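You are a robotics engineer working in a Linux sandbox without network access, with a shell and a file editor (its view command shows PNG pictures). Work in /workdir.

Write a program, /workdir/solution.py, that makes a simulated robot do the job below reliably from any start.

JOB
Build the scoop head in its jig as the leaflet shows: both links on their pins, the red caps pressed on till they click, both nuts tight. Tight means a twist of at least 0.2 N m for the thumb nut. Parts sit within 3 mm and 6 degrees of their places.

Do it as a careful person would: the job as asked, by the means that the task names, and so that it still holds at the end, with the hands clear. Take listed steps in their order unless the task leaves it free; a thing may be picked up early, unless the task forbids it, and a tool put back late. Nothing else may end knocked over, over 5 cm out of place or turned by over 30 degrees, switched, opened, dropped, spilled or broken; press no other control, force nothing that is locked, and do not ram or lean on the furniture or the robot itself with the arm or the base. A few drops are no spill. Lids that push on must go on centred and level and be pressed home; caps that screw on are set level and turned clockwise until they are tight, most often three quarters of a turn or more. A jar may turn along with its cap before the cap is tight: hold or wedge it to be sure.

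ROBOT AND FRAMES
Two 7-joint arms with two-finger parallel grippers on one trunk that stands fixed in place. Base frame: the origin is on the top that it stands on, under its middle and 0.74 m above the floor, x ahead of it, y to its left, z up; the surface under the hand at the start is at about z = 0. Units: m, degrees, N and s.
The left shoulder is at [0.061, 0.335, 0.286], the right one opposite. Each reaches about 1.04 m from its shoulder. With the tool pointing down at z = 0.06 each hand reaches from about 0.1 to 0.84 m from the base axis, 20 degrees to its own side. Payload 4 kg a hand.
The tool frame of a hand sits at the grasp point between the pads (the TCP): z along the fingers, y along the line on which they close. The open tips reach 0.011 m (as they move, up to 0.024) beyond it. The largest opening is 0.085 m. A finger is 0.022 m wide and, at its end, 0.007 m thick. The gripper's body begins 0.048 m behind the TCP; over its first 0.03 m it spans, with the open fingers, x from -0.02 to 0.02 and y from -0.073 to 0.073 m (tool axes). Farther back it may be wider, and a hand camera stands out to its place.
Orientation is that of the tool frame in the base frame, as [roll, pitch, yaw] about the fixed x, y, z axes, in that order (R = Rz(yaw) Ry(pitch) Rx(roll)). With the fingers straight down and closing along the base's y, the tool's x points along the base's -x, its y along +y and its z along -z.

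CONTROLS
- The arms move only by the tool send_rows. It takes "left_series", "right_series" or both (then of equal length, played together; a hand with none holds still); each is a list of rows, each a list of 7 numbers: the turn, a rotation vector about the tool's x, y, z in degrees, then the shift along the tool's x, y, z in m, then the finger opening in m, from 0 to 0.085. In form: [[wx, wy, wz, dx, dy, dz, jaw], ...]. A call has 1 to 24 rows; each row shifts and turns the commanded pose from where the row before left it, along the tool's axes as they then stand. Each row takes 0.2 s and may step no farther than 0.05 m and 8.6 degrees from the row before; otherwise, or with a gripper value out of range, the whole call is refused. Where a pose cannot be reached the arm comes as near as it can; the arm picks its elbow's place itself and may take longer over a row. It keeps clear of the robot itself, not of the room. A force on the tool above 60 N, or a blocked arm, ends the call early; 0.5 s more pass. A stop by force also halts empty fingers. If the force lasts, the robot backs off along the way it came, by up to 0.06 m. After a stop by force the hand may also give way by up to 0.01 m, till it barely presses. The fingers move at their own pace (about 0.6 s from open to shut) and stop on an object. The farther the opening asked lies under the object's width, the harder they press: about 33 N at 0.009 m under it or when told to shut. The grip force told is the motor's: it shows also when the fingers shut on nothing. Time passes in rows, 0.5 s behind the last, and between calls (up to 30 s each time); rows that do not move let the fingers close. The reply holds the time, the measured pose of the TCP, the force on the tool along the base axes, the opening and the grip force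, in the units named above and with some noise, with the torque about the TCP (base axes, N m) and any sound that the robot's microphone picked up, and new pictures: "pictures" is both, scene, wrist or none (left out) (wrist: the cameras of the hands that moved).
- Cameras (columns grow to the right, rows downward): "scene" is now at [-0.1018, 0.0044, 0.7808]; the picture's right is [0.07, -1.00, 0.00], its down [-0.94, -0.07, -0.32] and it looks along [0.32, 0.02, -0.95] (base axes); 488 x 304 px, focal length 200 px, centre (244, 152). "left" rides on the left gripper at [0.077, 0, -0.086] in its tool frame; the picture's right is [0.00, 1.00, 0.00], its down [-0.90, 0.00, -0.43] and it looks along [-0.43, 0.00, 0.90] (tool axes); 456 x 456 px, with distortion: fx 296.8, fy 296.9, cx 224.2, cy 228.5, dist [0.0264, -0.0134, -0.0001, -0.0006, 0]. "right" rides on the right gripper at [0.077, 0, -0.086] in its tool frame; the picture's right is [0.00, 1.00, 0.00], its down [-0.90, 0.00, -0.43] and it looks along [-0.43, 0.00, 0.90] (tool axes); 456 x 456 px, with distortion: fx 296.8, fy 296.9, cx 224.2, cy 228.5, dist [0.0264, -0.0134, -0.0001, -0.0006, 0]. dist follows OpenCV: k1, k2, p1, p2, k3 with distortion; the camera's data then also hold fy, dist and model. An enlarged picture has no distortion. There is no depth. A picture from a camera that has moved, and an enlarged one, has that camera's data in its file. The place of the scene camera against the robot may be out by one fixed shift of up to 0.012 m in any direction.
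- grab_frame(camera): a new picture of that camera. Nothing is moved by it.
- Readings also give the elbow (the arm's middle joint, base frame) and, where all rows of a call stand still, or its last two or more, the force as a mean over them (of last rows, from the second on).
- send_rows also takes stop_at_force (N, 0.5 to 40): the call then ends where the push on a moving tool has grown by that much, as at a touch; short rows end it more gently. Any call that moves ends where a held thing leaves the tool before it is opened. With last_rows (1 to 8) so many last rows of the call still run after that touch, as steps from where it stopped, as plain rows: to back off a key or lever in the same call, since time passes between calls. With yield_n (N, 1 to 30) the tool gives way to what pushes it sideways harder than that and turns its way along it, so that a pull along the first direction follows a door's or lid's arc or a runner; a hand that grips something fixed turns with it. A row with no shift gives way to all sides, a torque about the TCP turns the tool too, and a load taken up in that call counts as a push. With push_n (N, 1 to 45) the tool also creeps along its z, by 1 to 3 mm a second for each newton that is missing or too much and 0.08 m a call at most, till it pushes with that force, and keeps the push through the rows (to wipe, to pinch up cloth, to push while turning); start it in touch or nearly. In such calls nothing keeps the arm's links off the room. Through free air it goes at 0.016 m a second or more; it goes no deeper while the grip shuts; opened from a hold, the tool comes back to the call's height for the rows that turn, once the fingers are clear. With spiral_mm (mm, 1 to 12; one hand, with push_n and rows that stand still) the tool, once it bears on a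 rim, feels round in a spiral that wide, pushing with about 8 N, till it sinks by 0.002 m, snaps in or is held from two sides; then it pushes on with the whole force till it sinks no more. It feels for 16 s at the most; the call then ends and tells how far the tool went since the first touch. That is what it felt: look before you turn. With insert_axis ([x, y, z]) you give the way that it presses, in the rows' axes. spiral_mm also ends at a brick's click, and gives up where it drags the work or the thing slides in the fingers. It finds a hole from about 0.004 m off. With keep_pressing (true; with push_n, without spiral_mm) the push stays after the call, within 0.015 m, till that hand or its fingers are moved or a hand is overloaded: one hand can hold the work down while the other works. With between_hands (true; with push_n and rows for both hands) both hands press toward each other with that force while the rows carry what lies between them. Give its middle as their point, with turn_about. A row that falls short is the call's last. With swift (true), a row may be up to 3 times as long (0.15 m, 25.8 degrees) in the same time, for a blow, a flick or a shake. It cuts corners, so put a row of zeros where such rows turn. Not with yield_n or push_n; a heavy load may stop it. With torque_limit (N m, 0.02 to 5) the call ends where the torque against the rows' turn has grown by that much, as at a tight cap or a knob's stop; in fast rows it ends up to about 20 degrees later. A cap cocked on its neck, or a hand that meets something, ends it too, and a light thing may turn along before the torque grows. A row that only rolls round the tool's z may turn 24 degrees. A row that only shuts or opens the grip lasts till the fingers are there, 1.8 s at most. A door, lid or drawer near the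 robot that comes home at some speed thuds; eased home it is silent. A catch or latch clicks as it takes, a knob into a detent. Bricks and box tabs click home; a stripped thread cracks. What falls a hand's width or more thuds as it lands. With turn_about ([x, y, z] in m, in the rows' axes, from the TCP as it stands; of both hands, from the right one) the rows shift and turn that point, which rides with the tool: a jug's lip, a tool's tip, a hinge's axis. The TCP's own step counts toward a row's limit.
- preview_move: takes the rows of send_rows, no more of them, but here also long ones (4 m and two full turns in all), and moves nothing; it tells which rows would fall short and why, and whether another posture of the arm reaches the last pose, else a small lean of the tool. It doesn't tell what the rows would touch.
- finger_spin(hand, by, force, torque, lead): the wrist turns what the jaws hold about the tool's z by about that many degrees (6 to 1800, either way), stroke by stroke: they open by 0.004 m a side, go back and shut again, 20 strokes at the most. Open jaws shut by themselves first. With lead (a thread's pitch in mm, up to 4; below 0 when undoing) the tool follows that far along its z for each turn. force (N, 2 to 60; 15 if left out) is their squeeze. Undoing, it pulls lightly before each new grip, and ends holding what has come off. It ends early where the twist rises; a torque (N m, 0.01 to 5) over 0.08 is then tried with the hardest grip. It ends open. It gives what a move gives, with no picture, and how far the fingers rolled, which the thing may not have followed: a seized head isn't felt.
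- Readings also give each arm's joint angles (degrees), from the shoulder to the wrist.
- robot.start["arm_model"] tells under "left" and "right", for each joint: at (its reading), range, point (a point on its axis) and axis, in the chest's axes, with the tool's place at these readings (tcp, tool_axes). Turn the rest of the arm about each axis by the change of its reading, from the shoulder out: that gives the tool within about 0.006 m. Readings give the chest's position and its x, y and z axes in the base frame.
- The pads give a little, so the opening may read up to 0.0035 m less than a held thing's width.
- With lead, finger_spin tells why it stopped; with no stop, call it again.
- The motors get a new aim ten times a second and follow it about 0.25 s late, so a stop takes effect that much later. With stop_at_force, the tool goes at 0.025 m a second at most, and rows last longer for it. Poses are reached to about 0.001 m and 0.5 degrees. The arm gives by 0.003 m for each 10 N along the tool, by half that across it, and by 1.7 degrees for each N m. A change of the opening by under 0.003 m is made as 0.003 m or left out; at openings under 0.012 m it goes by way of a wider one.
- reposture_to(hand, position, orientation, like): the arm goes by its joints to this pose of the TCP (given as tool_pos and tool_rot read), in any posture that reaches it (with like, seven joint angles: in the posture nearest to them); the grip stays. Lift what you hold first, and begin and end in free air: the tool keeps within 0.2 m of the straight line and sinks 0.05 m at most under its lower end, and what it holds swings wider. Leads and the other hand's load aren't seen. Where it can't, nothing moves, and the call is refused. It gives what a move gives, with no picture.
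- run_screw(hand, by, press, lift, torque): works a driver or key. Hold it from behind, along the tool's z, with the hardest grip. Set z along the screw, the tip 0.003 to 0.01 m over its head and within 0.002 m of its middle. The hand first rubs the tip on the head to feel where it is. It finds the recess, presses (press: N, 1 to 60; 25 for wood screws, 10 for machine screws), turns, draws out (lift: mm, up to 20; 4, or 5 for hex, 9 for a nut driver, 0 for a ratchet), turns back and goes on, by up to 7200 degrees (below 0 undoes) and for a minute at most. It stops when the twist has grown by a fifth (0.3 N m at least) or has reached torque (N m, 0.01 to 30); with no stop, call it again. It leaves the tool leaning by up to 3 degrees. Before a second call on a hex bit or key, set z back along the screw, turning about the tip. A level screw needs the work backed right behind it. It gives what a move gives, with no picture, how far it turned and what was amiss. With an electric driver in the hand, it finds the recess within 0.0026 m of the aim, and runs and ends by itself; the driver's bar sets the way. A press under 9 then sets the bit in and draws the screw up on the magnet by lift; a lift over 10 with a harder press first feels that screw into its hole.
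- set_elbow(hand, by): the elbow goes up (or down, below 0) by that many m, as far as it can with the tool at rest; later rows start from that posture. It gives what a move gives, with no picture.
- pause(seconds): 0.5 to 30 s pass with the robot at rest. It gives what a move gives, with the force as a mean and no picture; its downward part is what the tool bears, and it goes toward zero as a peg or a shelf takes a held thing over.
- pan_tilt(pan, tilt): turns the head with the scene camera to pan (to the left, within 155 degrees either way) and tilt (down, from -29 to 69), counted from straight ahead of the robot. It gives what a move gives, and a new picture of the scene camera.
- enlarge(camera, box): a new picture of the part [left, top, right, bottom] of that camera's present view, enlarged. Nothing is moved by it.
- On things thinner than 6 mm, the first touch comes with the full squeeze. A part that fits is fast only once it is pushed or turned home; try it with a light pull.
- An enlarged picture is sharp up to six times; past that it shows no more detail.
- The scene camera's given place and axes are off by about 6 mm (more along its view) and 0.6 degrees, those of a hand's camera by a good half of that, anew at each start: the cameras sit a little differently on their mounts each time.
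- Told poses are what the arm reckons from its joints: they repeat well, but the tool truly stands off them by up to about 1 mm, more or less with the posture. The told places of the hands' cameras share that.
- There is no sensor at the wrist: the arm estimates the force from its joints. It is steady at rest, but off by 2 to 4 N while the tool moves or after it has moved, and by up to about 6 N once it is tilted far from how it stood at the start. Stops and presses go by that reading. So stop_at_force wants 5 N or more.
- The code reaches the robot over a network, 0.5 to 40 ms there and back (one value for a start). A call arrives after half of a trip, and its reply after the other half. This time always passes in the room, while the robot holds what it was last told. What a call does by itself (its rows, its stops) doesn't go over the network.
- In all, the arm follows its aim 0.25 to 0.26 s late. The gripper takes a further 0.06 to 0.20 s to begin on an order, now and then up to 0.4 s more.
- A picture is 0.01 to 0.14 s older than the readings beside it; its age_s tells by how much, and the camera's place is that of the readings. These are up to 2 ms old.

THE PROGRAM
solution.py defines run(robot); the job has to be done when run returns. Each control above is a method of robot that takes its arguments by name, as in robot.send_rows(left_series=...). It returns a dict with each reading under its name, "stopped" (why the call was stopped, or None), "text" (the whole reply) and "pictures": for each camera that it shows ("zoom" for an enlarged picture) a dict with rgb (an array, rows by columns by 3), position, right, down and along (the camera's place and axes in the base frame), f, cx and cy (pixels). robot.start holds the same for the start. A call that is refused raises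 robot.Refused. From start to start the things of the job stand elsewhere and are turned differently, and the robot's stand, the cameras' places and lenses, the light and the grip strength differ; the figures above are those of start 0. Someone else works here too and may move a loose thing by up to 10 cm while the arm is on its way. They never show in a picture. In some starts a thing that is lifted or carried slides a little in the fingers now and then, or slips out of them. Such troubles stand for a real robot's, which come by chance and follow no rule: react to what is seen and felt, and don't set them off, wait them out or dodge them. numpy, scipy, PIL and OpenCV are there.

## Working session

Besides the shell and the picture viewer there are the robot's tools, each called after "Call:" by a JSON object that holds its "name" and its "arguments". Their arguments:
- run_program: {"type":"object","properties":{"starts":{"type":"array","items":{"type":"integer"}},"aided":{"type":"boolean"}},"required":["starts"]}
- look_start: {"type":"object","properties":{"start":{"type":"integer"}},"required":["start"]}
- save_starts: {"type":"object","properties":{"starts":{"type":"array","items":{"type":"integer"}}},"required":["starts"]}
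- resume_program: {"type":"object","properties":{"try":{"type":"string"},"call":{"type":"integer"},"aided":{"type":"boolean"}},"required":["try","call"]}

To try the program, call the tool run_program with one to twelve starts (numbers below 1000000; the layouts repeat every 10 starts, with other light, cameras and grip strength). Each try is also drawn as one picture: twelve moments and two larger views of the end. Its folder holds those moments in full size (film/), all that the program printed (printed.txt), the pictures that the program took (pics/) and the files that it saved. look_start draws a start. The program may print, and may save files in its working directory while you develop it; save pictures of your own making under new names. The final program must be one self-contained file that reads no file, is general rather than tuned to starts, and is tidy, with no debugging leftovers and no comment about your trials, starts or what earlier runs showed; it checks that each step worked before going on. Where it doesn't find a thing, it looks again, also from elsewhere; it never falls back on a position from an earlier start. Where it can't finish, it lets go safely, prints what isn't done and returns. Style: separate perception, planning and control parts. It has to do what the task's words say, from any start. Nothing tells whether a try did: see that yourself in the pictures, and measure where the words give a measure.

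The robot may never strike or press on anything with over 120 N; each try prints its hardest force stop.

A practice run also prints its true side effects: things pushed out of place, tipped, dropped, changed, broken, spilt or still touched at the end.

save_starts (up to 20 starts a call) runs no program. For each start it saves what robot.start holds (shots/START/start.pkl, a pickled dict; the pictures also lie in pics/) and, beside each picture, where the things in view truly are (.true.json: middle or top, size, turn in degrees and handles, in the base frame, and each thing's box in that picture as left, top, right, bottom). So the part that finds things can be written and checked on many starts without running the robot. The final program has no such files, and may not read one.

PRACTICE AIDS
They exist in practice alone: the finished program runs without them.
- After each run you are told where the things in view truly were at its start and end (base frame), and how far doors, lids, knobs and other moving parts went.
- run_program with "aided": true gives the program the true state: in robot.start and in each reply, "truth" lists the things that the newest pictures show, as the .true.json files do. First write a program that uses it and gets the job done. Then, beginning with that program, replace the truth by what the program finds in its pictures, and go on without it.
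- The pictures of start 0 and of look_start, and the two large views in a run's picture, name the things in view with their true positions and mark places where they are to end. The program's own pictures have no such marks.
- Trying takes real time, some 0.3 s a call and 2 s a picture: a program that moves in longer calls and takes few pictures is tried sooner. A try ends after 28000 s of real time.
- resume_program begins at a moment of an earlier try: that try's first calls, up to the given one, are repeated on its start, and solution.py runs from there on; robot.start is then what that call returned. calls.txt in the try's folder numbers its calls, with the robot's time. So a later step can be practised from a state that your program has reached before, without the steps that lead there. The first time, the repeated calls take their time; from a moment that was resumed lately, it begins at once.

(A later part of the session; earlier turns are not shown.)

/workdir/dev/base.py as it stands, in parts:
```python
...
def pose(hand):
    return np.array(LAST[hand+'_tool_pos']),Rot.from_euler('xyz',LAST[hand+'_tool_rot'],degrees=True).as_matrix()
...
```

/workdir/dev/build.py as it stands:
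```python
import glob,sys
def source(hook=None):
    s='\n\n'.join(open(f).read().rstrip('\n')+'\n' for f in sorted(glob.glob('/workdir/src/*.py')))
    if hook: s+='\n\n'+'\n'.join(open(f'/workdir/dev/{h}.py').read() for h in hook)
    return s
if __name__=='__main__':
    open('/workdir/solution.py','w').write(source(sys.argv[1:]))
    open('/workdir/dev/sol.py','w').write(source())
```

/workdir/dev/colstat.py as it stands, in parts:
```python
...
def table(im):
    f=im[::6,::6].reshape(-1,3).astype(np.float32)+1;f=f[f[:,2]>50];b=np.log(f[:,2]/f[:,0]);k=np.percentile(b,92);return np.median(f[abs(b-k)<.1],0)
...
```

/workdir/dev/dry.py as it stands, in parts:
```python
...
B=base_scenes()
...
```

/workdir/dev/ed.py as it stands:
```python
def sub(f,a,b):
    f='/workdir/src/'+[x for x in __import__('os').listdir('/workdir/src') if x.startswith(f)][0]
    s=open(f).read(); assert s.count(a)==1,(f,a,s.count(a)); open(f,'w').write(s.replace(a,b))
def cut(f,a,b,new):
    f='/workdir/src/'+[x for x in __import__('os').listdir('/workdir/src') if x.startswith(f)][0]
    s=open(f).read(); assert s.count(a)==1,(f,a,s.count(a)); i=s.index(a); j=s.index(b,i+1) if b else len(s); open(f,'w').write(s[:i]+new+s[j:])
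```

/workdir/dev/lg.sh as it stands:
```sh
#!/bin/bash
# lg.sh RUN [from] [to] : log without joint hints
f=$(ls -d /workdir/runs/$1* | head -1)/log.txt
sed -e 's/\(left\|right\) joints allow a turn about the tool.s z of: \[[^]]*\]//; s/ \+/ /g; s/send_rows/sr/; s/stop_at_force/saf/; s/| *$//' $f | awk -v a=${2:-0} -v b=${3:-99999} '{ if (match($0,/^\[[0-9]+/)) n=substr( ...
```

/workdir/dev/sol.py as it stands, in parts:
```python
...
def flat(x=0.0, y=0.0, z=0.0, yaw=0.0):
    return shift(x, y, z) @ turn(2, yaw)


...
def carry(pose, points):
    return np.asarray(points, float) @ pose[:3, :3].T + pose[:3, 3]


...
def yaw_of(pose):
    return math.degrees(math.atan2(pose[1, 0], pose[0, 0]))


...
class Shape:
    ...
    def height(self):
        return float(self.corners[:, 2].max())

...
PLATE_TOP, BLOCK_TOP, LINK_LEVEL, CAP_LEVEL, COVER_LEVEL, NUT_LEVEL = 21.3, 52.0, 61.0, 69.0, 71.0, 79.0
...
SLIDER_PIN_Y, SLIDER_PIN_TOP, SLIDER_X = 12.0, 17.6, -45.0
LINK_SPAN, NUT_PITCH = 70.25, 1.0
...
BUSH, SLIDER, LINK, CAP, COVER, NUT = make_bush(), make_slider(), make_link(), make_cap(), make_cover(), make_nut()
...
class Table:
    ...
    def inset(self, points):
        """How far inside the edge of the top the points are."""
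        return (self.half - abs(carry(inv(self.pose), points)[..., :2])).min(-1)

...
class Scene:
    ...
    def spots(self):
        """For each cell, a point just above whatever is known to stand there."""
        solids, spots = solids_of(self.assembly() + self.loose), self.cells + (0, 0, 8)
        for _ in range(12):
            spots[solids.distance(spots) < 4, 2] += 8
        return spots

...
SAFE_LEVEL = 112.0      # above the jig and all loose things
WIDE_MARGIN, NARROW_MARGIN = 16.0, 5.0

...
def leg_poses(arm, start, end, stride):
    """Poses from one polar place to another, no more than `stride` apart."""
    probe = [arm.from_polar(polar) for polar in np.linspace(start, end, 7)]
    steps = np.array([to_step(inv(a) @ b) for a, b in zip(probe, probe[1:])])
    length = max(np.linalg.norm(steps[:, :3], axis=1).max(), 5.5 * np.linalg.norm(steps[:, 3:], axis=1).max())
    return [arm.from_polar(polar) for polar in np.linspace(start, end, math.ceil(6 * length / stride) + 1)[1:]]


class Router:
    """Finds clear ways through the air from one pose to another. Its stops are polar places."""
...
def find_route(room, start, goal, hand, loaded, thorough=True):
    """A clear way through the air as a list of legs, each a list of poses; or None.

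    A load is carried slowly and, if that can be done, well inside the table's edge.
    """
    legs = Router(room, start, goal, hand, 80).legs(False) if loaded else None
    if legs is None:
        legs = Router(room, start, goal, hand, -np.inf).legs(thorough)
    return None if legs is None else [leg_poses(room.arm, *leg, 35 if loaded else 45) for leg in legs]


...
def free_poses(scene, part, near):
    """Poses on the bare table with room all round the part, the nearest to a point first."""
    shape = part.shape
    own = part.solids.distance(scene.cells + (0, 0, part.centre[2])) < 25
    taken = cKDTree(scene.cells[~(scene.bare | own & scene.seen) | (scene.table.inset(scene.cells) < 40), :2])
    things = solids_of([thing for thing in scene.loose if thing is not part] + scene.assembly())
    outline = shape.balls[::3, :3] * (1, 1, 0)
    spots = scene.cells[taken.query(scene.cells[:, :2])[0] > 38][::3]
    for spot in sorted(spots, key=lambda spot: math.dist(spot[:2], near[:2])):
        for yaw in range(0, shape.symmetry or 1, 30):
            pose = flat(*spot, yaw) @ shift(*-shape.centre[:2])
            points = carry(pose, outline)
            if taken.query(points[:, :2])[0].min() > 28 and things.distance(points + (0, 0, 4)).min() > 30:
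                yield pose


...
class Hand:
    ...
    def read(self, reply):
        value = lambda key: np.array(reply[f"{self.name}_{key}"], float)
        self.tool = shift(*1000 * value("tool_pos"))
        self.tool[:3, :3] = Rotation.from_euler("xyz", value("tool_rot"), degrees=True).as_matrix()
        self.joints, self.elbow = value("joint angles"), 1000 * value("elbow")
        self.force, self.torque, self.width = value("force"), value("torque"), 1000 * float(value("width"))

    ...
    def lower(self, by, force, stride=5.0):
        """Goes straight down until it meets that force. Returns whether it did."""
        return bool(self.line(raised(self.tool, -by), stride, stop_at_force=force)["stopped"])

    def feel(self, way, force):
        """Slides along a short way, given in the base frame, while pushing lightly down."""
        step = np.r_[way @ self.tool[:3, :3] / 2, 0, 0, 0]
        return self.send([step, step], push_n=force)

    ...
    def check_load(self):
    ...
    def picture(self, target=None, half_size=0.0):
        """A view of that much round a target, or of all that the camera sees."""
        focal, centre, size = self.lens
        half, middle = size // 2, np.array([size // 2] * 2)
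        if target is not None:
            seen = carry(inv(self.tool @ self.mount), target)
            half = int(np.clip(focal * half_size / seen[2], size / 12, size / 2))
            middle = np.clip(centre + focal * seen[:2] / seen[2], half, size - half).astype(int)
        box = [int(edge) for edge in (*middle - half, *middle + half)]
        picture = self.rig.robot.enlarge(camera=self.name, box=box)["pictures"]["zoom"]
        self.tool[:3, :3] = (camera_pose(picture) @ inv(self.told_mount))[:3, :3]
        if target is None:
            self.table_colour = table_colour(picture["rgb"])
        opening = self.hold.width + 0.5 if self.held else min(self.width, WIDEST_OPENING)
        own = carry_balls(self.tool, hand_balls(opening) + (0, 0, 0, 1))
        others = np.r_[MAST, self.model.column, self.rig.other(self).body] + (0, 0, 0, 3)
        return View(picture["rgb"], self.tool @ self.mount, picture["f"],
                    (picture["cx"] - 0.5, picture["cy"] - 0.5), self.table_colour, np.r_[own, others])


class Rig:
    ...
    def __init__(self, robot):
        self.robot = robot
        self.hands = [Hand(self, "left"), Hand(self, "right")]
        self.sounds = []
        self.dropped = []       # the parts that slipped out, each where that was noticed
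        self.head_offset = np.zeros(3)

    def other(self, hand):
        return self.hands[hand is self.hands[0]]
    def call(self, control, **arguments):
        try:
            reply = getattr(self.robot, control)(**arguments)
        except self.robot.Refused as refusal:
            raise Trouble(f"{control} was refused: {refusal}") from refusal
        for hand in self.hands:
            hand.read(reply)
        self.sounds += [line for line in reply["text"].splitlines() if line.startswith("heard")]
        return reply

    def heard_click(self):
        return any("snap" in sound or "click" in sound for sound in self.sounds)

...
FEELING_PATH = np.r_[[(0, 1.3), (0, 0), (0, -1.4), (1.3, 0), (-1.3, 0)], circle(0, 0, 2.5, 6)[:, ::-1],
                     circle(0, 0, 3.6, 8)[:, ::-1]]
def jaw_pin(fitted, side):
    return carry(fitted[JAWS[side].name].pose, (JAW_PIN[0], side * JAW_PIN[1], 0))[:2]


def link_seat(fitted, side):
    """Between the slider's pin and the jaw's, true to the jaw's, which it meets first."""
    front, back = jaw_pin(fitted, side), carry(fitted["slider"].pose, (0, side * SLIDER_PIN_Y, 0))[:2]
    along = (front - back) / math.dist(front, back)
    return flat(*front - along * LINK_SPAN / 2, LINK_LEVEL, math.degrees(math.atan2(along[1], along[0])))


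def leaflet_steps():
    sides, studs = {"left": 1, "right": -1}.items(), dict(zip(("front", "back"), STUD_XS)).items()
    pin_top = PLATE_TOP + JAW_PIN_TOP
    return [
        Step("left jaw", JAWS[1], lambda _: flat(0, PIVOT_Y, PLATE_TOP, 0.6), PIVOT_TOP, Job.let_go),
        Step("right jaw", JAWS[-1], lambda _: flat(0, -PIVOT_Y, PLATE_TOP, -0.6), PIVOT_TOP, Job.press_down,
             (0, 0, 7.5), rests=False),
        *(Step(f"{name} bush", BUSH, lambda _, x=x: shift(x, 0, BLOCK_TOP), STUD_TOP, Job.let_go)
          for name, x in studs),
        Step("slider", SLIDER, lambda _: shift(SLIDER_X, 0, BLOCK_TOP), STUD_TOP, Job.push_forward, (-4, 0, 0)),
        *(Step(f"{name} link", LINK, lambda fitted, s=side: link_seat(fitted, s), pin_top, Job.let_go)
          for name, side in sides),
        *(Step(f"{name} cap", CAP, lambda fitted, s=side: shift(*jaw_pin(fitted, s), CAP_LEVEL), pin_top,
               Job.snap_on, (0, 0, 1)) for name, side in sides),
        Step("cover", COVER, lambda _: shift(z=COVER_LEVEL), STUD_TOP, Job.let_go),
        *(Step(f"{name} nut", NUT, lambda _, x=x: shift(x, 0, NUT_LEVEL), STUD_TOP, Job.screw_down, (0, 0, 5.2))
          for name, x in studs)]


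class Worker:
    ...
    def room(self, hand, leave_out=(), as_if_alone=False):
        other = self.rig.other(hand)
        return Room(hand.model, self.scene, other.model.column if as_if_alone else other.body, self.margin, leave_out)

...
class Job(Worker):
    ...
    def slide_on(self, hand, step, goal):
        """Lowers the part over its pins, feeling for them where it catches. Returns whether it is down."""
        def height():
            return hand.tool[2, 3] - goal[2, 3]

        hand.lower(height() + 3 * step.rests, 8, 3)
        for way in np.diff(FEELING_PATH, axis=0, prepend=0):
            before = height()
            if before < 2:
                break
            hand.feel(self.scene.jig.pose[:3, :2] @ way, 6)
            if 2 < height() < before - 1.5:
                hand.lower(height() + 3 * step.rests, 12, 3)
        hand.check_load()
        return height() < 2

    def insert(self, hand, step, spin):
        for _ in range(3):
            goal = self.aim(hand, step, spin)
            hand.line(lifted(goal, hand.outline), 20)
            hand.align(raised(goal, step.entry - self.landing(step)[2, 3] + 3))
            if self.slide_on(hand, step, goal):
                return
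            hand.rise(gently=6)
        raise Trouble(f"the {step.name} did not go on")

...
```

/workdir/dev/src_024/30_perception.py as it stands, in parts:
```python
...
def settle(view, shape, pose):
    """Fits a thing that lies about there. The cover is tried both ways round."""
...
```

Call:
{"name": "run_program", "arguments": {"starts": [59]}}

```text
start 59: the program ran to its end; ended at 39 s after 102 calls; force stops 0; side effects: none; picture: runs/030_start59/film.png
truly, at the start (base frame, m): scoop jaw middle [0.37, 0.183, 0.029], turned 21.0 degrees; scoop jaw middle [0.112, 0.115, 0.029], turned -170.0 degrees; link middle [0.176, -0.302, 0.019], turned -86.0 degrees; slider middle [0.436, 0.428, 0.009], turned -35.0 degrees; cover plate middle [0.33, -0.065, 0.004], turned -82.0 degrees; pin cap middle [0.325, 0.335, 0.007], turned 81.0 degrees; pin cap middle [0.435, -0.212, 0.007], turned -172.0 degrees; thumb nut middle [0.309, -0.346, 0.017], turned -69.0 degrees; scoop leaflet middle [0.565, 0.1, 0.133], turned -84.0 degrees; insulating tape middle [0.622, 0.545, 0.01], turned -90.0 degrees; parts board middle [0.234, 0.502, 0.009], turned -79.0 degrees
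truly, at the end (base frame, m): scoop jaw middle [0.37, 0.183, 0.029], turned 21.0 degrees; scoop jaw middle [0.112, 0.115, 0.029], turned -170.0 degrees; bush middle [0.123, -0.172, 0.01], turned -86.0 degrees; link middle [0.176, -0.302, 0.019], turned -86.0 degrees; slider middle [0.436, 0.428, 0.009], turned -35.0 degrees; cover plate middle [0.33, -0.065, 0.004], turned -82.0 degrees; pin cap middle [0.325, 0.335, 0.007], turned 81.0 degrees; thumb nut middle [0.309, -0.346, 0.017], turned -69.0 degrees; parts board middle [0.233, -0.298, 0.009], turned -86.0 degrees; insulating tape middle [0.622, 0.545, 0.01], turned -90.0 degrees; parts board middle [0.234, 0.502, 0.009], turned -79.0 degrees; scoop leaflet middle [0.565, 0.1, 0.133], turned -84.0 degrees
45x4 1 0.11 img mm [-0.06, -0.04, -0.03, 0.03] told [0.0, 0.0, 0.0, 0.0]
45x4 -1 0.116 img mm [2.72, 1.57, 0.76, 0.15] told [-0.3, 0.0, -0.2, -0.2]
35x4 1 0.113 img mm [-2.36, -0.91, -0.57, -0.07] told [0.3, -0.1, -0.2, -0.1]
35x4 -1 0.109 img mm [1.74, 0.95, 0.65, 0.14] told [-0.4, -0.1, -0.1, -0.1]
20x4 1 0.115 img mm [-1.01, -0.74, -0.16, -0.04] told [0.3, 0.3, 0.2, 0.2]
20x4 -1 0.111 img mm [0.93, 0.82, 0.18, 0.09] told [-0.1, -0.3, -0.2, -0.2]
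30x1 1 0.105 img mm [-0.98, -0.66, -0.15, -0.04] told [0.1, -0.2, -0.2, -0.2]
30x1 -1 0.099 img mm [0.94, 0.8, 0.68, 0.14] told [-0.1, -0.3, -0.3, -0.2]
45x4+0 1 0.103 img mm [-0.84, -0.58, -0.16, -0.11] told [0.1, 0.1, 0.1, 0.1]
45x4+0 -1 0.101 img mm [0.87, 0.16, 0.0, 0.04] told [-0.1, -0.1, -0.1, 0.0]
45x4+00 1 0.116 img mm [-0.07, -0.04, -0.03, -0.01] told [0.1, 0.1, 0.1, 0.0]
45x4+00 -1 0.103 img mm [0.09, -0.04, -0.04, -0.03] told [0.0, 0.0, 0.0, 0.0]
10x1 1 0.131 img mm [-0.11, -0.04, -0.05, -0.04] told [-0.1, -0.1, -0.1, -0.1]
10x1 -1 0.101 img mm [0.65, 0.12, 0.1, -0.04] told [0.1, 0.0, 0.0, 0.0]
calls 102 real 124 sim 38.0
```

```bash
cd /workdir; for s in 50 51 52 53 54 56; do W=170 dev/lg.sh 029_start$s | grep -B2 -A2 "{'saf': 7}" | cut -c1-110; echo; done
```

```text
[166 245s t=209] . sr r 18 {'saf': 8} [227.1 174.6 79.3] [-179.9 -0.1 90.1] w 26.0 F [0.2 2.7 2.4] | stopped i
[167 245s t=210] . sr r 1 [227.2 174.2 79.9] [-179.9 -0.2 90.1] w 26.0 F [0.2 2.7 0.7] 
[168 247s t=212] . sr r 7 {'saf': 7} [227. 168.1 80.5] [180. -0.8 90.1] w 26.0 F [ 1.3 8.4 -2.5] 
[169 249s t=214] . sr r 1 [227.1 168.1 80.4] [180. -0.8 90.1] w 32.0 F [ 0.5 3. -0.5] 
[170 250s t=215] . sr r 4 [227.4 165.4 95.8] [180. -0.3 90.1] w 32.0 F [ 1.7 2. -1.3] 

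[206 306s t=259] . sr r 18 {'saf': 8} [ 227.9 -126.4 77. ] [-179.9 -0.2 -89.7] w 25.9 F [0.3 0.7 3.7] | stoppe
[207 306s t=260] . sr r 1 [ 228. -126.3 78.1] [-179.9 -0.2 -89.7] w 25.9 F [0.4 1.3 2.4] 
[208 309s t=262] . sr r 7 {'saf': 7} [ 228. -131.9 78. ] [-179.9 0.1 -89.8] w 25.9 F [0.5 2.1 2.1] | stopped i
[209 309s t=263] . sr r 1 [ 228. -131.9 78. ] [-179.9 0. -89.8] w 31.8 F [0.8 1.8 2.5] 
[210 311s t=264] . sr r 4 [ 228. -132.1 94.1] [-179.9 0.1 -89.8] w 31.8 F [0.7 0.5 1.5] 

[392 657s t=513] . sr r 7 {'saf': 12} [283.7 173. 78.3] [-179.9 -0.1 45.2] w 26.0 F [-1.3 1.5 4.8] 
[393 659s t=514] . sr r 1 [283.7 173. 78.3] [-179.9 -0.1 45.2] w 26.0 F [-1.4 1.5 4.7] 
[394 663s t=516] . sr r 6 {'saf': 7} [280.8 169.9 78.5] [-180. -0.1 45.2] w 26.0 F [-0.5 1.4 3.8] | stopped in
[395 664s t=517] . sr r 1 [280.9 169.2 76.4] [-180. -0.1 45.2] w 32.0 F [ 0.8 -0.1 -1. ] 
[396 665s t=518] . sr r 5 [281.2 169.3 92.8] [-180. -0.1 45.2] w 32.0 F [ 0.5 0.3 -1.8] 

[178 267s t=218] . sr r 7 {'saf': 12} [325.1 -72.2 76.3] [179.9 -0.3 -0.5] w 26.0 F [0.6 1.7 2. ] | stopped in
[179 268s t=218] . sr r 1 [325.1 -72.1 77.3] [179.9 -0.3 -0.4] w 26.0 F [ 0.5 1.3 -1. ] 
[180 270s t=220] . sr r 6 {'saf': 7} [331.4 -72.4 76.9] [179.8 0.1 -0.2] w 26.0 F [-5.2 1.8 0.3] 
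[181 272s t=221] . sr r 1 [331.4 -72.3 76.9] [179.8 0.1 -0.1] w 31.9 F [ 1. 1.8 -0.1] 
[182 274s t=223] . sr r 5 [334.3 -71.3 93.6] [179.8 0.1 -0.1] w 31.9 F [1.4 1.2 1. ] 

[163 241s t=200] . sr r 18 {'saf': 8} [226.1 -25.4 78.7] [179.9 -0.6 -90. ] w 25.9 F [-0.2 1. 2.7] | stopped i
[164 242s t=200] . sr r 1 [225.9 -25.3 79.6] [179.9 -0.6 -90. ] w 25.9 F [-0.2 0.8 0.9] 
[165 244s t=202] . sr r 7 {'saf': 7} [226.2 -31.2 79.8] [-180. -0.1 -89.9] w 25.9 F [ 1.6 1.8 -1.2] | stopped 
[166 245s t=203] . sr r 1 [226.2 -31.5 79.6] [180. -0.5 -90. ] w 32.9 F [ 2. 1.1 -1.1] 
[167 246s t=205] . sr r 4 [226.4 -30.7 96.2] [180. -0.4 -89.9] w 32.9 F [ 1.3 -0.3 -1.3] 

[167 249s t=208] . sr l 17 {'saf': 8} [ 250.5 -141.7 79.5] [-180. -0.3 -44.7] w 26.0 F [-0.5 1.3 2.6] | stoppe
[168 250s t=209] . sr l 1 [ 250.5 -141.6 80.6] [-180. -0.4 -44.7] w 26.0 F [-0.1 0.5 0.6] 
[169 252s t=211] . sr l 6 {'saf': 7} [ 253.9 -145.3 79.7] [-179.9 -0.3 -44.8] w 26.0 F [-1.7 0.4 -1. ] | stopp
[170 254s t=212] . sr l 1 [ 254.4 -145.4 80.6] [-179.9 -0.6 -44.7] w 32.0 F [ 0.2 0.3 -0.4] 
[171 255s t=214] . sr l 4 [ 253.9 -145.1 96.3] [-179.9 -0.6 -44.7] w 32.0 F [ 0.6 -0.3 -2. ] 
```

```bash
cd /workdir/dev; cat > _e.py <<'E'
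from ed import *
sub('60','''        focal, centre, size = self.lens
''','''        self.rig.settle()
        focal, centre, size = self.lens
''')
sub('60','''        self.head_offset = np.zeros(3)
''','''        self.head_offset = np.zeros(3)
        self.at_rest = True
''')
sub('60','''        for hand in self.hands:
            hand.read(reply)
''','''        for hand in self.hands:
            hand.read(reply)
        self.at_rest = control == "pause"
''')
sub('60','''    def heard_click(self):''','''    def settle(self):
        """Lets the arms come to rest, since a picture is older than the readings beside it."""
        if not self.at_rest:
            self.call("pause", seconds=0.5)

    def heard_click(self):''')
cut('70','def link_seat(','def leaflet_steps','''def link_seat(fitted, side):
    """Between the slider's pin and the jaw's; it meets the jaw's first, and so stays within that one's play."""
    front, back = jaw_pin(fitted, side), carry(fitted["slider"].pose, (0, side * SLIDER_PIN_Y, 0))[:2]
    along = (front - back) / math.dist(front, back)
    half = np.clip(math.dist(front, back), LINK_SPAN - 1.2, LINK_SPAN + 1.2) / 2
    return flat(*front - along * half, LINK_LEVEL, math.degrees(math.atan2(along[1], along[0])))


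''')
cut('70','''        hand.lower(height() + 3 * step.rests, 8, 3)''','''    def insert(''','''        leeway = 2.0 if step.shape is COVER else 4.0    # the part may have tilted a little in the fingers
        hand.lower(height() + 3 * step.rests, 8, 3)
        for way in np.diff(FEELING_PATH, axis=0, prepend=0):
            before = height()
            if before < leeway:
                break
            hand.feel(self.scene.jig.pose[:3, :2] @ way, 6)
            if 2 < height() < before - 1.5:
                hand.lower(height() + 3 * step.rests, 12, 3)
        hand.check_load()
        return height() < leeway

''')
E
python3 _e.py; python3 build.py; cat > _t.py <<'E'
from dry import *
for i in range(10):
    st,tp,half,lp,jp,th,_=B[i];T=Table(tp,half)
    print(i,half,'centre',tp[:2,3],'yaw',round(yaw_of(tp)),'jig',jp[:2,3],round(yaw_of(jp)),'inset',round(float(T.inset(jp[:3,3]))),'base inset',round(float(T.inset(np.zeros(3)))),sorted(round(float(T.inset(p[:3,3]))) for n,p in th))
E
python3 _t.py
```

```text
0 [609.4 404.4] centre [313.4  85.5] yaw -91 jig [233.7  63.3] -91 inset 325 base inset 92 [129, 143, 245, 250, 276, 297, 298, 317, 334, 362, 376, 394]
1 [407.2 613.6] centre [ 318.7 -199.1] yaw -180 jig [ 237.6 -224.4] -90 inset 326 base inset 90 [116, 146, 245, 247, 274, 301, 366, 374]
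2 [402.1 608.9] centre [273.   65.2] yaw -45 jig [199.  102.6] -135 inset 323 base inset 254 [148, 186, 188, 194, 214, 222, 303, 321, 324, 336, 367, 370]
3 [393.7 593.2] centre [377.7  -4.3] yaw -90 jig [413.5 -80.9] 0 inset 317 base inset 216 [94, 107, 170, 189, 201, 202, 204, 207, 214, 223, 247, 332, 346]
4 [608.9 400.8] centre [ 292.7 -102.5] yaw 91 jig [ 216.  -131.3] -89 inset 324 base inset 110 [218, 225, 226, 248, 249, 262, 300, 318, 345, 400]
5 [406.1 613. ] centre [ 318.2 -201.2] yaw -180 jig [ 236.  -227.7] -90 inset 324 base inset 88 [127, 180, 206, 225, 257, 273, 292, 364, 391]
6 [602.7 399.2] centre [ 338.5 -118.7] yaw 135 jig [ 307.2 -198.3] -45 inset 321 base inset 243 [175, 179, 204, 210, 215, 259, 262, 266, 269, 322, 335, 353, 366, 373]
7 [605.2 402.1] centre [ 311.8 -187.2] yaw 90 jig [ 233.1 -222.1] -90 inset 323 base inset 90 [159, 195, 202, 210, 253, 268, 277, 302, 345, 349]
8 [606.1 398.7] centre [292.9 -83.6] yaw 90 jig [ 216.5 -115. ] -90 inset 322 base inset 106 [129, 195, 223, 225, 225, 249, 299, 316, 330, 334, 342, 368]
9 [401.1 606.8] centre [302.5 103.6] yaw 0 jig [224.9  71.5] -90 inset 324 base inset 99 [156, 202, 205, 219, 225, 235, 273, 300, 321, 343, 359, 379]
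```

```bash
cd /workdir/dev; cat > _e.py <<'E'
from ed import *
sub('50','''    legs = Router(room, start, goal, hand, 80).legs(False) if loaded else None
    if legs is None:
        legs = Router(room, start, goal, hand, -np.inf).legs(thorough)
    return None if legs is None else [leg_poses(room.arm, *leg, 35 if loaded else 45) for leg in legs]
''','''    for inset in (SAFE_INSET, 80, -np.inf) if loaded else [-np.inf]:
        legs = Router(room, start, goal, hand, inset).legs(thorough and inset < 0)
        if legs is not None:
            return [leg_poses(room.arm, *leg, 35 if loaded else 45) for leg in legs]
    return None
''')
sub('50','''WIDE_MARGIN, NARROW''','''SAFE_INSET = 200.0      # from the table's edge, so that a part that falls stays on it
WIDE_MARGIN, NARROW''')
sub('50','''    """Poses on the bare table with room all round the part, the nearest to a point first."""''',
'''    """Poses on the bare table with room all round the part; those near a point and far from the edge first."""''')
sub('50','''    for spot in sorted(spots, key=lambda spot: math.dist(spot[:2], near[:2])):
''','''    costs = np.hypot(*(spots - near)[:, :2].T) + 3 * np.maximum(SAFE_INSET - scene.table.inset(spots), 0)
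    for spot in spots[np.argsort(costs)]:
''')
E
python3 _e.py; python3 build.py; timeout 500 python3 dry.py same 0 > o.txt; cut -c1-200 o.txt
```

```text
0 0 0 OK  sim 365 cpu 6 staged 0.0 narrow 0 ho 0   
1 1 0 OK  sim 447 cpu 18 staged 3.0 narrow 0 ho 0   
2 2 0 OK  sim 428 cpu 18 staged 2.0 narrow 0 ho 0   
4 4 0 OK  sim 398 cpu 17 staged 2.0 narrow 0 ho 0   
3 3 0 OK  sim 438 cpu 26 staged 3.0 narrow 0 ho 0   
6 6 0 OK  sim 409 cpu 14 staged 1.0 narrow 0 ho 0   
5 5 0 OK  sim 507 cpu 27 staged 5.0 narrow 0 ho 0   
8 8 0 OK  sim 402 cpu 15 staged 2.5 narrow 0 ho 0   
7 7 0 OK  sim 470 cpu 26 staged 3.0 narrow 0 ho 0   
9 9 0 OK  sim 436 cpu 14 staged 2.0 narrow 0 ho 0   
10 of 10
```

```bash
cd /workdir; W=190 dev/lg.sh 029_start53 286 330 | cut -c1-190 | grep -v 'search\|calibrate'; echo; W=190 dev/lg.sh 029_start54 345 400 | grep -v 'search\|calibrate'
```

```text
[286 411s t=348] . sr l 1 [269.7 329.5 439.8] [-179.9 0.2 -90. ] w 85.1 F [ 3.5 -2.4 -1. ] 
[286 411s t=348] make_way -> True 2.2s
[287 413s t=351] . sr r 8 [157.3 -7.7 197.4] [-175.7 1.9 106.9] w 17.7 F [ 1.3 1.9 -1.2] 
[288 414s t=353] . sr r 7 [ -35.7 -112. 245.8] [177.1 7.9 61. ] w 17.7 F [ 1.2 1.7 -0.4] 
[289 415s t=354] . sr r 6 [ -59.5 -107.4 215.5] [176. 5.3 48.2] w 17.7 F [1.9 1.1 1.3] | right hand out of reach, approached as far as the arm can: row 2 (row 2: the arm would meet the robot
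[290 415s t=354] . sr r 6 [ -60.5 -106.9 215.8] [176.1 5.3 48.2] w 17.7 F [1.8 1.9 1. ] | right hand out of reach, approached as far as the arm can: row 1 (row 1: the arm would meet the robo
[291 416s t=356] . sr r 3 [ -59.8 -107.4 329.4] [176.5 5.2 48.2] w 17.7 F [ 1.9 1.1 -0.9] 
[292 417s t=357] . sr r 1 [ -56.9 -115.9 330.7] [175.9 5.1 48.2] w 17.7 F [ 1.4 1.8 -0.2] 
[293 418s t=358] . sr r 3 [-113.8 -156.7 329.6] [176.1 5.2 64.5] w 17.7 F [ 1.5 1.7 -0.2] 
[294 419s t=359] . sr r 5 [-127.1 -112.2 330.1] [180. 0.3 30.2] w 17.7 F [0.4 0.5 0.5] 
[295 420s t=361] . sr r 5 [-127.7 -113. 136. ] [179.6 0.1 29.7] w 17.7 F [2.5 1.8 0.1] 
[296 421s t=361] update 0.0 s nut 1003,295,13; nut -39,311,20; nut 960,208,-0; board 67,-162,-1; board 797,-103,-0; cap 751,17,-2; nut 663,50,1; cover 566,73,0; cap -109,-104,-2
[297 422s t=361] fit_loose cap [297] (-108.9,-103.7,-0.6 yaw -0.0 lean 0.0) d [ 0.13 0.44 1.05 0.11 -0.13 -0. ] sup 0.99
[297 422s t=361] choose (21.6,36.2,70.0 yaw 0.0 lean 0.0) right
[297 423s t=361] choose -> right cap at (-108.9,-103.7,-0.6 yaw -0.0 lean 0.0) grasp (-108.9,-103.7,26.7 yaw 15.0 lean 180.0) open 26.0 merit 26 direct True onward False rest 0 goal (447.3,-
[297 423s t=361] pick right 
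[298 424s t=363] . sr r 2 [-109.4 -104.9 136.4] [-179.6 -0.1 15.1] w 25.6 F [-0.9 3.2 -1. ] 
[299 425s t=365] . sr r 5 [-109.4 -104.2 48.4] [180. -0.2 15.1] w 25.6 F [ 1.3 2.4 -0.2] 
[300 426s t=365] fit_loose cap [300] (-108.8,-103.9,-0.4 yaw -0.0 lean 0.0) d [ 0.09 -0.17 0.28 0. -0. -0. ] sup 0.99
[300 426s t=365] fit_loose cap [300, 297] (-108.9,-103.8,-0.5 yaw -0.0 lean 0.0) d [-0.06 0.08 -0.12 -0. 0. 0. ] sup 0.99
[301 427s t=366] . sr r 1 [-109. -102.9 48.7] [179.8 0.2 15.1] w 25.6 F [ 1.1 1.9 -0.6] 
[302 428s t=366] . sr r 1 [-109.4 -103.8 48.7] [179.7 0.2 15.1] w 25.6 F [ 1. 2.2 -0.6] 
[303 428s t=367] . sr r 1 [-109.5 -103.8 48.6] [-179.5 0.2 15.1] w 25.6 F [0.5 2.6 0.9] 
[304 429s t=368] . sr r 1 [-108.9 -104.3 48.8] [-179.9 -0.2 15.1] w 25.6 F [ 0.9 1.2 -0.5] 
[305 430s t=369] . sr r 5 {'saf': 8} [-109. -104.7 26.6] [-179.9 -0.2 15.1] w 25.6 F [0.9 4.2 0.2] 
[306 432s t=370] . sr r 1 [-109. -104.6 26.7] [-179.9 -0.2 15.1] w 14.1 F [1.2 4.2 0.3] 
[307 433s t=372] . sr r 3 [-108.7 -104.7 35.1] [-179.9 -0.2 15.1] w 14.1 F [ 1. 1.2 -0.7] 
[308 435s t=373] . sr r 7 [-108.9 -104.1 139.8] [-179.9 -0.2 15.1] w 8.7 F [ 2. 2.4 -1.6] 
[308 435s t=373] !! Trouble the cap shifted in the fingers
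[308 435s t=373] lay_aside right
[308 436s t=373] put_down right (-149.3,-68.1,0.0 yaw 180.0 lean 0.0)
[308 436s t=373] make_way left 
[309 438s t=375] . sr l 1 [270. 330.6 439.7] [179.9 -0.3 -90. ] w 85.1 F [ 3. -2.4 -0.8] 
[309 438s t=375] make_way -> True 2.0s
[310 441s t=378] . sr r 10 [-184.3 -177.2 463.9] [176.1 2.4 5.4] w 8.7 F [0.8 2.1 0.2] 
[311 445s t=380] . sr r 11 [-179.5 -171.8 447.2] [-179.3 2.8 72.9] w 8.7 F [0.4 2.6 1.8] 
[312 449s t=383] . sr r 10 [-175.7 -165.4 435.9] [-178.7 0.3 135.2] w 8.7 F [0.3 0.3 1. ] 
[313 452s t=385] . sr r 10 [-171.6 -160.6 422.8] [-180. 0.1 -163.4] w 8.4 F [ 2.2 0.9 -0.5] 
[314 456s t=388] . sr r 9 [-148.5 -69.2 138.8] [ 180. 0. -179.9] w 8.4 F [-0.2 1.7 0.1] 
[315 457s t=388] look_at_load right
[316 458s t=388] fit_held cap [316] (-142.8,-68.9,114.9 yaw -179.9 lean 6.0) d [-6. -0.27 3.27 0.01 5.99 -0. ] sup 0.38
[316 458s t=388] update 0.0 s nut 1003,295,13; nut -39,311,20; nut 960,208,-0; board 67,-162,-1; board 797,-103,-0; cap 751,17,-2; nut 663,50,1; cover 566,73,0; nut 91,-75,0
[317 460s t=390] . sr r 5 [-149.7 -67.2 52.7] [ 180. 0. -179.8] w 8.4 F [0.9 1.2 0.5] 
[318 462s t=391] . sr r 4 {'saf': 8} [-150.2 -67.3 35.9] [ 180. 0.1 -179.8] w 8.4 F [0.9 1.3 0.9] 
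[319 465s t=393] . sr r 8 {'saf': 6} [-150.1 -67.2 25.1] [ 180. 0. -179.8] w 8.4 F [0.5 0.5 0.8] 
[320 466s t=394] . sr r 1 [-150. -67.2 25. ] [ 180. 0. -179.8] w 17.7 F [0.4 0.4 0.8] 
[321 468s t=395] . sr r 4 [-150.2 -67.1 40.7] [ 180. 0. -179.8] w 17.7 F [ 2. 1.4 -1.8] 
[322 469s t=397] . sr r 5 [-149.3 -67.5 137. ] [ 179.9 0. -179.8] w 17.7 F [ 1. 3.1 -0.4] 
[322 469s t=397] === STEP left cap
[322 469s t=397] choose (21.6,36.2,70.0 yaw 0.0 lean 0.0)
[322 470s t=397] choose -> right cap at (-149.3,-68.1,0.0 yaw 180.0 lean 0.0) grasp (-149.3,-68.1,27.4 yaw 180.0 lean 180.0) open 26.0 merit 29 direct True onward False rest 0 goal (447.3,-3
[322 470s t=397] look_at_part right 
[323 472s t=399] . sr r 4 [-134.6 -78.9 135.7] [-179.8 -0.1 149.5] w 17.7 F [ 0.1 2.3 -0.9] 
[324 473s t=399] update 0.0 s nut 1003,295,13; nut -39,311,20; nut 960,208,-0; board 67,-162,-1; board 797,-103,-0; cap 751,17,-2; nut 663,50,1; cover 566,73,0; nut 91,-75,0; cap -150,-70,-2
[325 474s t=399] fit_loose cap [325] (-150.1,-69.5,-0.6 yaw -0.0 lean 0.0) d [-0.26 0.06 0.87 0.01 0.17 -0. ] sup 0.96
[325 474s t=399] choose (21.6,36.2,70.0 yaw 0.0 lean 0.0) right
[325 475s t=399] choose -> right cap at (-150.1,-69.5,-0.6 yaw -0.0 lean 0.0) grasp (-150.1,-69.5,26.7 yaw 90.0 lean 180.0) open 26.0 merit 28 direct True onward False rest 0 goal (447.3,-37
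[325 475s t=399] pick right 
[326 478s t=402] . sr r 8 [-150.1 -69.8 135.7] [-179.9 -0.1 90.1] w 25.6 F [3.2 0.1 0.4] 
[327 479s t=403] . reposture_to r [-150.1 -69.7 136. ] [-179.9 -0.1 90.2] w 25.6 F [-0.4 1.7 -0.1] 
[328 481s t=405] . sr r 5 [-150.1 -69.9 47.3] [179.9 0.1 89.8] w 25.6 F [0.4 1.2 0.7] 
[329 482s t=405] fit_loose cap [329] (-150.2,-69.5,-0.7 yaw 0.0 lean 0.0) d [-0.04 -0.09 -0.04 -0. -0. 0. ] sup 0.97
[329 482s t=405] fit_loose cap [329, 325] (-150.2,-69.4,-0.5 yaw 0.0 lean 0.0) d [0.01 0.1 0.16 0. 0. 0. ] sup 0.97
[330 483s t=406] . sr r 1 [-150.9 -68.4 49.9] [-180. 0. 89.8] w 25.6 F [ 1. 1.5 -0.8] 

[345 503s t=430] . sr l 6 [303.7 109.7 140.7] [179.7 0. -74.9] w 17.8 F [ 1.1 -1.9 1.3] 
[346 504s t=430] update 0.0 s board 243,296,-1; board 229,-516,-1; nut 137,-378,-0; cap 166,-325,-1; cover 349,-185,0; cap 306,88,-1
[347 505s t=430] fit_loose cap [347] (306.5,87.5,-0.2 yaw 0.0 lean 0.0) d [ 0.19 -0.09 0.82 -0.1 -0.03 0. ] sup 1.0
[347 505s t=430] choose (19.5,36.9,70.0 yaw 0.0 lean 0.0) left
[347 505s t=430] choose -> left cap at (306.5,87.5,-0.2 yaw 0.0 lean 0.0) grasp (306.5,87.5,27.2 yaw -75.0 lean 180.0) open 26.0 merit 35 direct True onward False rest 0 goal (264.8,-145.3,6
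[347 505s t=430] pick left 
[348 507s t=432] . sr l 1 [306.5 87. 135. ] [-179.9 0.2 -75. ] w 26.3 F [ 0.6 -2.1 1.4] 
[349 508s t=433] . sr l 5 [306.5 88.3 49.5] [-179.9 0.3 -75. ] w 26.3 F [ 0.8 -1.1 0.9] 
[350 510s t=433] fit_loose cap [350] (306.4,87.7,-0.4 yaw 0.0 lean 0.0) d [-0.08 0.27 -0.22 -0. -0. 0. ] sup 0.99
[350 510s t=433] fit_loose cap [350, 347] (306.5,87.4,0.1 yaw 0.0 lean 0.0) d [ 0.09 -0.32 0.49 -0. -0. 0. ] sup 1.0
[351 511s t=434] . sr l 1 [306.4 87.2 49.5] [180. -0.2 -75. ] w 26.3 F [ 1.8 -0.9 0.9] 
[352 512s t=436] . sr l 5 {'saf': 8} [306.3 87. 27.5] [179.9 -0.2 -75. ] w 26.3 F [ 1.2 -1.3 1.7] 
[353 513s t=437] . sr l 1 [306.3 87. 27.4] [179.9 -0.2 -75. ] w 14.1 F [ 1.2 -1.4 1.9] 
[354 514s t=438] . sr l 3 [307. 87.3 35.7] [179.9 -0.2 -75. ] w 14.1 F [ 0. -1.3 -0.4] 
[355 517s t=440] . sr l 7 [306.8 86.4 139.4] [179.9 -0.2 -74.9] w 14.1 F [ 0.4 -1.8 -0.3] 
[355 517s t=440] insert left left cap 
[355 517s t=440] aim left left cap 
[356 521s t=442] . sr l 8 [ 264.5 -145.2 138.1] [-180. -0.1 -90.4] w 5.2 F [ 1. -0.8 -0.4] 
[356 521s t=442] !! Trouble the cap shifted in the fingers
[357 522s t=443] . sr l 1 [ 264.3 -145.4 139.8] [-180. -0.3 -90.3] w 5.2 F [ 0.2 -1. -0.1] 
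[357 522s t=443] lay_aside left
[357 522s t=443] put_down left (332.6,-68.4,0.0 yaw 0.0 lean 0.0)
[358 525s t=445] . sr l 8 [ 303.9 -105.6 139.8] [-180. 0. -42.2] w 5.2 F [ 0.3 -1.5 0. ] 
[359 527s t=447] . sr l 7 [332.7 -68.7 139.3] [-179.9 0.2 -0.1] w 4.8 F [ 0.6 -3.5 0.4] 
[360 529s t=449] . reposture_to l [333.1 -68.2 139.1] [-179.9 0.1 -0.1] w 4.8 F [ 0.7 -1.9 0.6] 
[361 530s t=449] look_at_load left
[362 531s t=449] fit_held cap [362] (333.1,-68.0,111.7 yaw -0.2 lean 0.2) d [ 0.32 0.11 -0.09 0.01 -0.12 0. ] sup 0.44
[362 531s t=449] update 0.1 s board 243,296,-1; board 229,-516,-1; nut 137,-378,-0; cap 166,-325,-1; cover 351,-183,-2; cap 70,-60,-0; cap 38,-51,-0
[363 534s t=451] . sr l 5 [332.4 -68.9 52.3] [-179.9 0.1 -0.2] w 4.8 F [ 0.7 -1.8 0.3] 
[364 536s t=453] . sr l 4 {'saf': 8} [331.9 -68.7 35.2] [-179.9 0.2 -0.2] w 4.8 F [ 0.9 -1.9 0.1] 
[365 538s t=455] . sr l 8 {'saf': 6} [332.3 -69. 24.6] [-179.9 0.1 -0.2] w 4.8 F [ 2.2 -2.8 0.7] 
[366 540s t=456] . sr l 1 [332.2 -69. 24.7] [-180. 0.1 0.3] w 14.1 F [ 0.5 -1.9 1.2] 
[367 542s t=458] . sr l 5 [332.1 -68.6 40.7] [-179.9 0.1 0.3] w 14.1 F [ 1.2 -1.1 0.6] 
[368 543s t=459] . sr l 5 [332.5 -69. 136.3] [-180. 0.1 0.3] w 14.1 F [-0.4 -1. 0.4] 
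[368 543s t=459] === STEP left cap
[368 543s t=459] choose (19.5,36.9,70.0 yaw 0.0 lean 0.0)
[368 544s t=459] choose -> left cap at (332.6,-68.4,0.0 yaw 0.0 lean 0.0) grasp (332.6,-68.4,27.4 yaw 0.0 lean 180.0) open 26.0 merit 38 direct True onward False rest 0 goal (264.8,-145.3,69
[368 544s t=459] look_at_part left 
[369 545s t=460] . sr l 1 [311.1 -64.6 139.7] [180. 0. -0.2] w 14.1 F [ 0.9 -1.2 0.4] 
[370 546s t=460] update 0.1 s board 243,296,-1; board 229,-516,-1; nut 137,-378,-0; cap 166,-325,-1; cap 70,-60,-0; cap 38,-51,-0; cover 351,-184,-1
[371 546s t=460] fit_loose cap [371] (332.6,-68.4,-0.0 yaw -0.0 lean 0.0) d [-0. -0. -0. 0. -0. 0.] sup 0.0
[371 546s t=460] examine left 
[372 547s t=461] . sr l 1 [311. -64.7 139.2] [-179.9 0.1 -0.2] w 14.1 F [ 1.1 -1.3 0.3] 
[373 548s t=461] update 0.1 s board 243,296,-1; board 229,-516,-1; nut 137,-378,-0; cap 166,-325,-1; cap 70,-60,-0; cap 38,-51,-0; cover 351,-183,-1
[374 549s t=461] fit_fallen cap [374] (332.6,-68.4,0.0 yaw -0.0 lean 0.0) d [ 0. 0. -7.6 -0. -0. -0. ] sup 0.0
[374 549s t=461] !! Trouble the cap is not where it seemed to be
[374 549s t=461] === STEP left cap
[374 549s t=461] choose (19.5,36.9,70.0 yaw 0.0 lean 0.0)
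[374 553s t=461] choose -> left cap at (166.1,-325.4,-0.5 yaw -0.0 lean 0.1) grasp (171.3,-325.4,28.9 yaw 0.0 lean 164.9) open 26.0 merit 14 direct False onward False rest 0 goal (112.0,-187
[374 553s t=461] look_at_part left 
[375 558s t=467] . sr l 7 [ 178.7 -321.4 140.9] [-180. 15.2 0. ] w 14.1 F [ 0.1 -1.9 0.8] 
[376 559s t=467] update 0.1 s board 243,296,-1; board 229,-516,-1; cap 70,-60,-0; cap 38,-51,-0; cover 351,-183,-1; cap 166,-326,-1; nut -83,-67,19; nut 138,-380,13
[377 560s t=467] fit_loose cap [377] (166.3,-325.3,-0.6 yaw 0.0 lean 0.0) d [ 0.76 1.01 0.46 -0.03 0. 0. ] sup 1.0
[377 560s t=467] choose (19.5,36.9,70.0 yaw 0.0 lean 0.0) left
[377 564s t=467] choose -> left cap at (166.3,-325.3,-0.6 yaw 0.0 lean 0.0) grasp (171.5,-325.3,28.8 yaw 0.0 lean 165.0) open 26.0 merit 14 direct False onward False rest 0 goal (112.0,-187.
[377 564s t=467] pick left 
[378 568s t=472] . sr l 1 [ 172.3 -325.4 138.5] [-180. 15.1 0. ] w 25.9 F [-0.9 -1.5 0.7] 
[379 570s t=474] . sr l 5 [ 171.6 -326.1 51.4] [-180. 15.2 0. ] w 25.9 F [-0.4 -1.6 0.4] 
[380 571s t=474] fit_loose cap [380] (164.8,-325.9,-0.3 yaw 0.0 lean 0.0) d [-1.48 -0.58 0.34 -0. -0. -0. ] sup 0.99
[380 571s t=474] fit_loose cap [380, 377] (167.9,-325.5,2.3 yaw 0.0 lean 0.0) d [ 3.04 0.45 2.58 -0. 0. 0. ] sup 0.57
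[380 571s t=474] !! Trouble the cap does not lie as it did
[381 572s t=475] . sr l 2 [ 171. -325.7 58.8] [-180. 15.1 0. ] w 25.9 F [ 0.2 -2.1 -1. ] 
[382 573s t=476] . sr l 4 [ 171.3 -325.5 137.8] [-180. 15.1 0. ] w 25.9 F [ 0.3 -1.8 -0.2] 
[382 573s t=476] stand_back
[382 573s t=476] make_way left 
[383 576s t=480] . sr l 11 [466.4 -2.2 242.9] [-179.1 7. 47.1] w 25.9 F [-0.1 -1.3 0.8] 
[384 579s t=482] . sr l 10 [458.7 330.8 340.5] [-180. 0. 90.1] w 25.9 F [ 0.2 -1.5 0.7] 
[384 579s t=482] make_way -> True 6.1s
[384 579s t=482] make_way right 
[385 581s t=484] . sr r 1 [ 259.1 -677.5 341.2] [-179.7 -0.1 -60. ] w 19.2 F [ 2.2 1.9 -2.1] 
[385 581s t=484] make_way -> True 1.8s
[385 581s t=484] === STEP left cap
[385 581s t=484] choose (19.5,36.9,70.0 yaw 0.0 lean 0.0)
[385 583s t=484] choose -> left cap at (69.6,-59.6,-0.1 yaw -0.0 lean 0.0) grasp (72.2,-64.1,29.3 yaw -60.0 lean 165.0) open 26.0 merit 6 direct False onward False rest 0 goal (92.2,-147.2,0
[385 583s t=484] look_at_part left 
[386 587s t=489] . sr l 10 [339.6 44.9 236.4] [-175.9 7.1 11.6] w 25.9 F [ 0.4 -2.2 0.7] 
[387 589s t=492] . sr l 9 [ 79.1 -68.3 139. ] [-179.5 15.2 -60.1] w 25.9 F [ 0.6 -1.6 0. ] 
[388 590s t=492] update 0.0 s board 243,296,-1; board 229,-516,-1; cap 38,-51,-0; cover 351,-183,-1; nut 138,-380,13; cap 165,-326,-0
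[389 591s t=492] fit_loose cap [389] (39.1,-53.0,-0.1 yaw -0.0 lean 0.0) d [ 1.53 -2.22 -0.07 0.01 -0.06 -0. ] sup 0.11
[389 591s t=492] examine left 
[390 592s t=493] . sr l 1 [ 54.6 -71.4 139.3] [179.6 19.8 -60.2] w 25.9 F [-0.1 -3.1 0.9] 
[391 593s t=493] update 0.0 s board 243,296,-1; board 229,-516,-1; cap 38,-51,-0; cover 351,-183,-1; nut 138,-380,13; cap 165,-326,-0
[392 594s t=493] fit_fallen cap [392] (38.3,-52.9,-1.6 yaw -0.0 lean 1.1) d [ 0.72 -2.14 -9.1 1.13 -0.22 -0.01] sup 0.08
[392 594s t=493] !! Trouble the cap is not where it seemed to be
[392 594s t=493] === STEP left cap
[392 594s t=493] choose (19.5,36.9,70.0 yaw 0.0 lean 0.0)
[392 597s t=493] choose -> left cap at (164.8,-325.9,-0.3 yaw 0.0 lean 0.0) grasp (169.9,-324.6,29.1 yaw 15.0 lean 165.0) open 26.0 merit 12 direct False onward False rest 0 goal (112.0,-187
[392 597s t=493] look_at_part left 
[393 601s t=497] . sr l 1 [ 54.6 -71.4 140.6] [179.6 19.8 -60.2] w 25.9 F [-0.5 -2.8 0.5] 
[394 602s t=499] . sr l 5 [ 183.7 -220.2 139.5] [180. 20. -48.4] w 25.9 F [ 0. -0.8 -0.7] 
[395 604s t=501] . sr l 8 [ 176.8 -319.2 141.2] [179.8 15. 15.1] w 25.9 F [-0.3 -1.9 0.2] 
[396 605s t=501] update 0.1 s board 243,296,-1; board 229,-516,-1; cover 351,-183,-1; cap 164,-327,-1; cap 237,-277,0; nut 142,-375,12
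[397 605s t=501] fit_loose cap [397] (164.8,-326.1,-0.5 yaw -0.0 lean 0.0) d [ 0.55 0.51 0.73 -0.01 0. -0. ] sup 1.0
[397 605s t=501] choose (19.5,36.9,70.0 yaw 0.0 lean 0.0) left
[397 609s t=501] choose -> left cap at (164.8,-326.1,-0.5 yaw -0.0 lean 0.0) grasp (169.9,-324.8,28.9 yaw 15.0 lean 165.0) open 26.0 merit 12 direct False onward False rest 0 goal (191.6,-26
[397 609s t=501] pick left 
[398 611s t=505] . sr l 1 [ 170.5 -324. 138.3] [179.8 15. 14.9] w 25.9 F [ 0.4 -0.4 0.1] 
[399 613s t=508] . sr l 5 [ 168.6 -325.7 50.3] [-179.7 15.3 15. ] w 25.9 F [ 0.1 -1.6 1.3] 
[400 614s t=508] fit_loose cap [400] (164.8,-325.9,-0.4 yaw -0.0 lean 0.0) d [-0. 0.23 0.11 -0. -0. -0. ] sup 0.99
[400 614s t=508] fit_loose cap [400, 397] (165.1,-326.0,-0.0 yaw 0.0 lean 0.0) d [ 0.33 -0.04 0.39 0. -0. 0. ] sup 0.99
```

```bash
cd /workdir; python3 - <<'E'
import cv2,numpy as np,glob
fs=['runs/029_start54/ov/0362_cap.png','runs/029_start54/ov/0361_scene.png','runs/029_start53/ov/0316_cap.png','runs/029_start54/ov/0370_scene.png']
ims=[cv2.resize(cv2.imread(f),(600,600)) for f in fs]
cv2.imwrite('pics/a.png',np.vstack([np.hstack(ims[:2]),np.hstack(ims[2:])]))
E
grep -n '^\[35[5-9] ' runs/029_start54/log.txt | cut -c1-420
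```

```text
548:[355 517s t=440]   . send_rows l 7  [306.8  86.4 139.4] [179.9  -0.2 -74.9] w 14.1 F [ 0.4 -1.8 -0.3] | left joints allow a turn about the tool's z of: [220.0, -290.0]
549:[355 517s t=440] insert left left cap 
550:[355 517s t=440] aim left left cap 
551:[356 521s t=442]   . send_rows l 8  [ 264.5 -145.2  138.1] [-180.    -0.1  -90.4] w 5.2 F [ 1.  -0.8 -0.4] | left joints allow a turn about the tool's z of: [200.0, -240.0]
552:[356 521s t=442]   !! Trouble the cap shifted in the fingers
553:[357 522s t=443]   . send_rows l 1  [ 264.3 -145.4  139.8] [-180.    -0.3  -90.3] w 5.2 F [ 0.2 -1.  -0.1] | left joints allow a turn about the tool's z of: [200.0, -240.0]
554:[357 522s t=443] lay_aside left
555:[357 522s t=443] put_down left (332.6,-68.4,0.0 yaw 0.0 lean 0.0)
556:[358 525s t=445]   . send_rows l 8  [ 303.9 -105.6  139.8] [-180.     0.   -42.2] w 5.2 F [ 0.3 -1.5  0. ] | left joints allow a turn about the tool's z of: [240.0, -210.0]
557:[359 527s t=447]   . send_rows l 7  [332.7 -68.7 139.3] [-179.9    0.2   -0.1] w 4.8 F [ 0.6 -3.5  0.4] | left joints allow a turn about the tool's z of: [280.0, -170.0]
```

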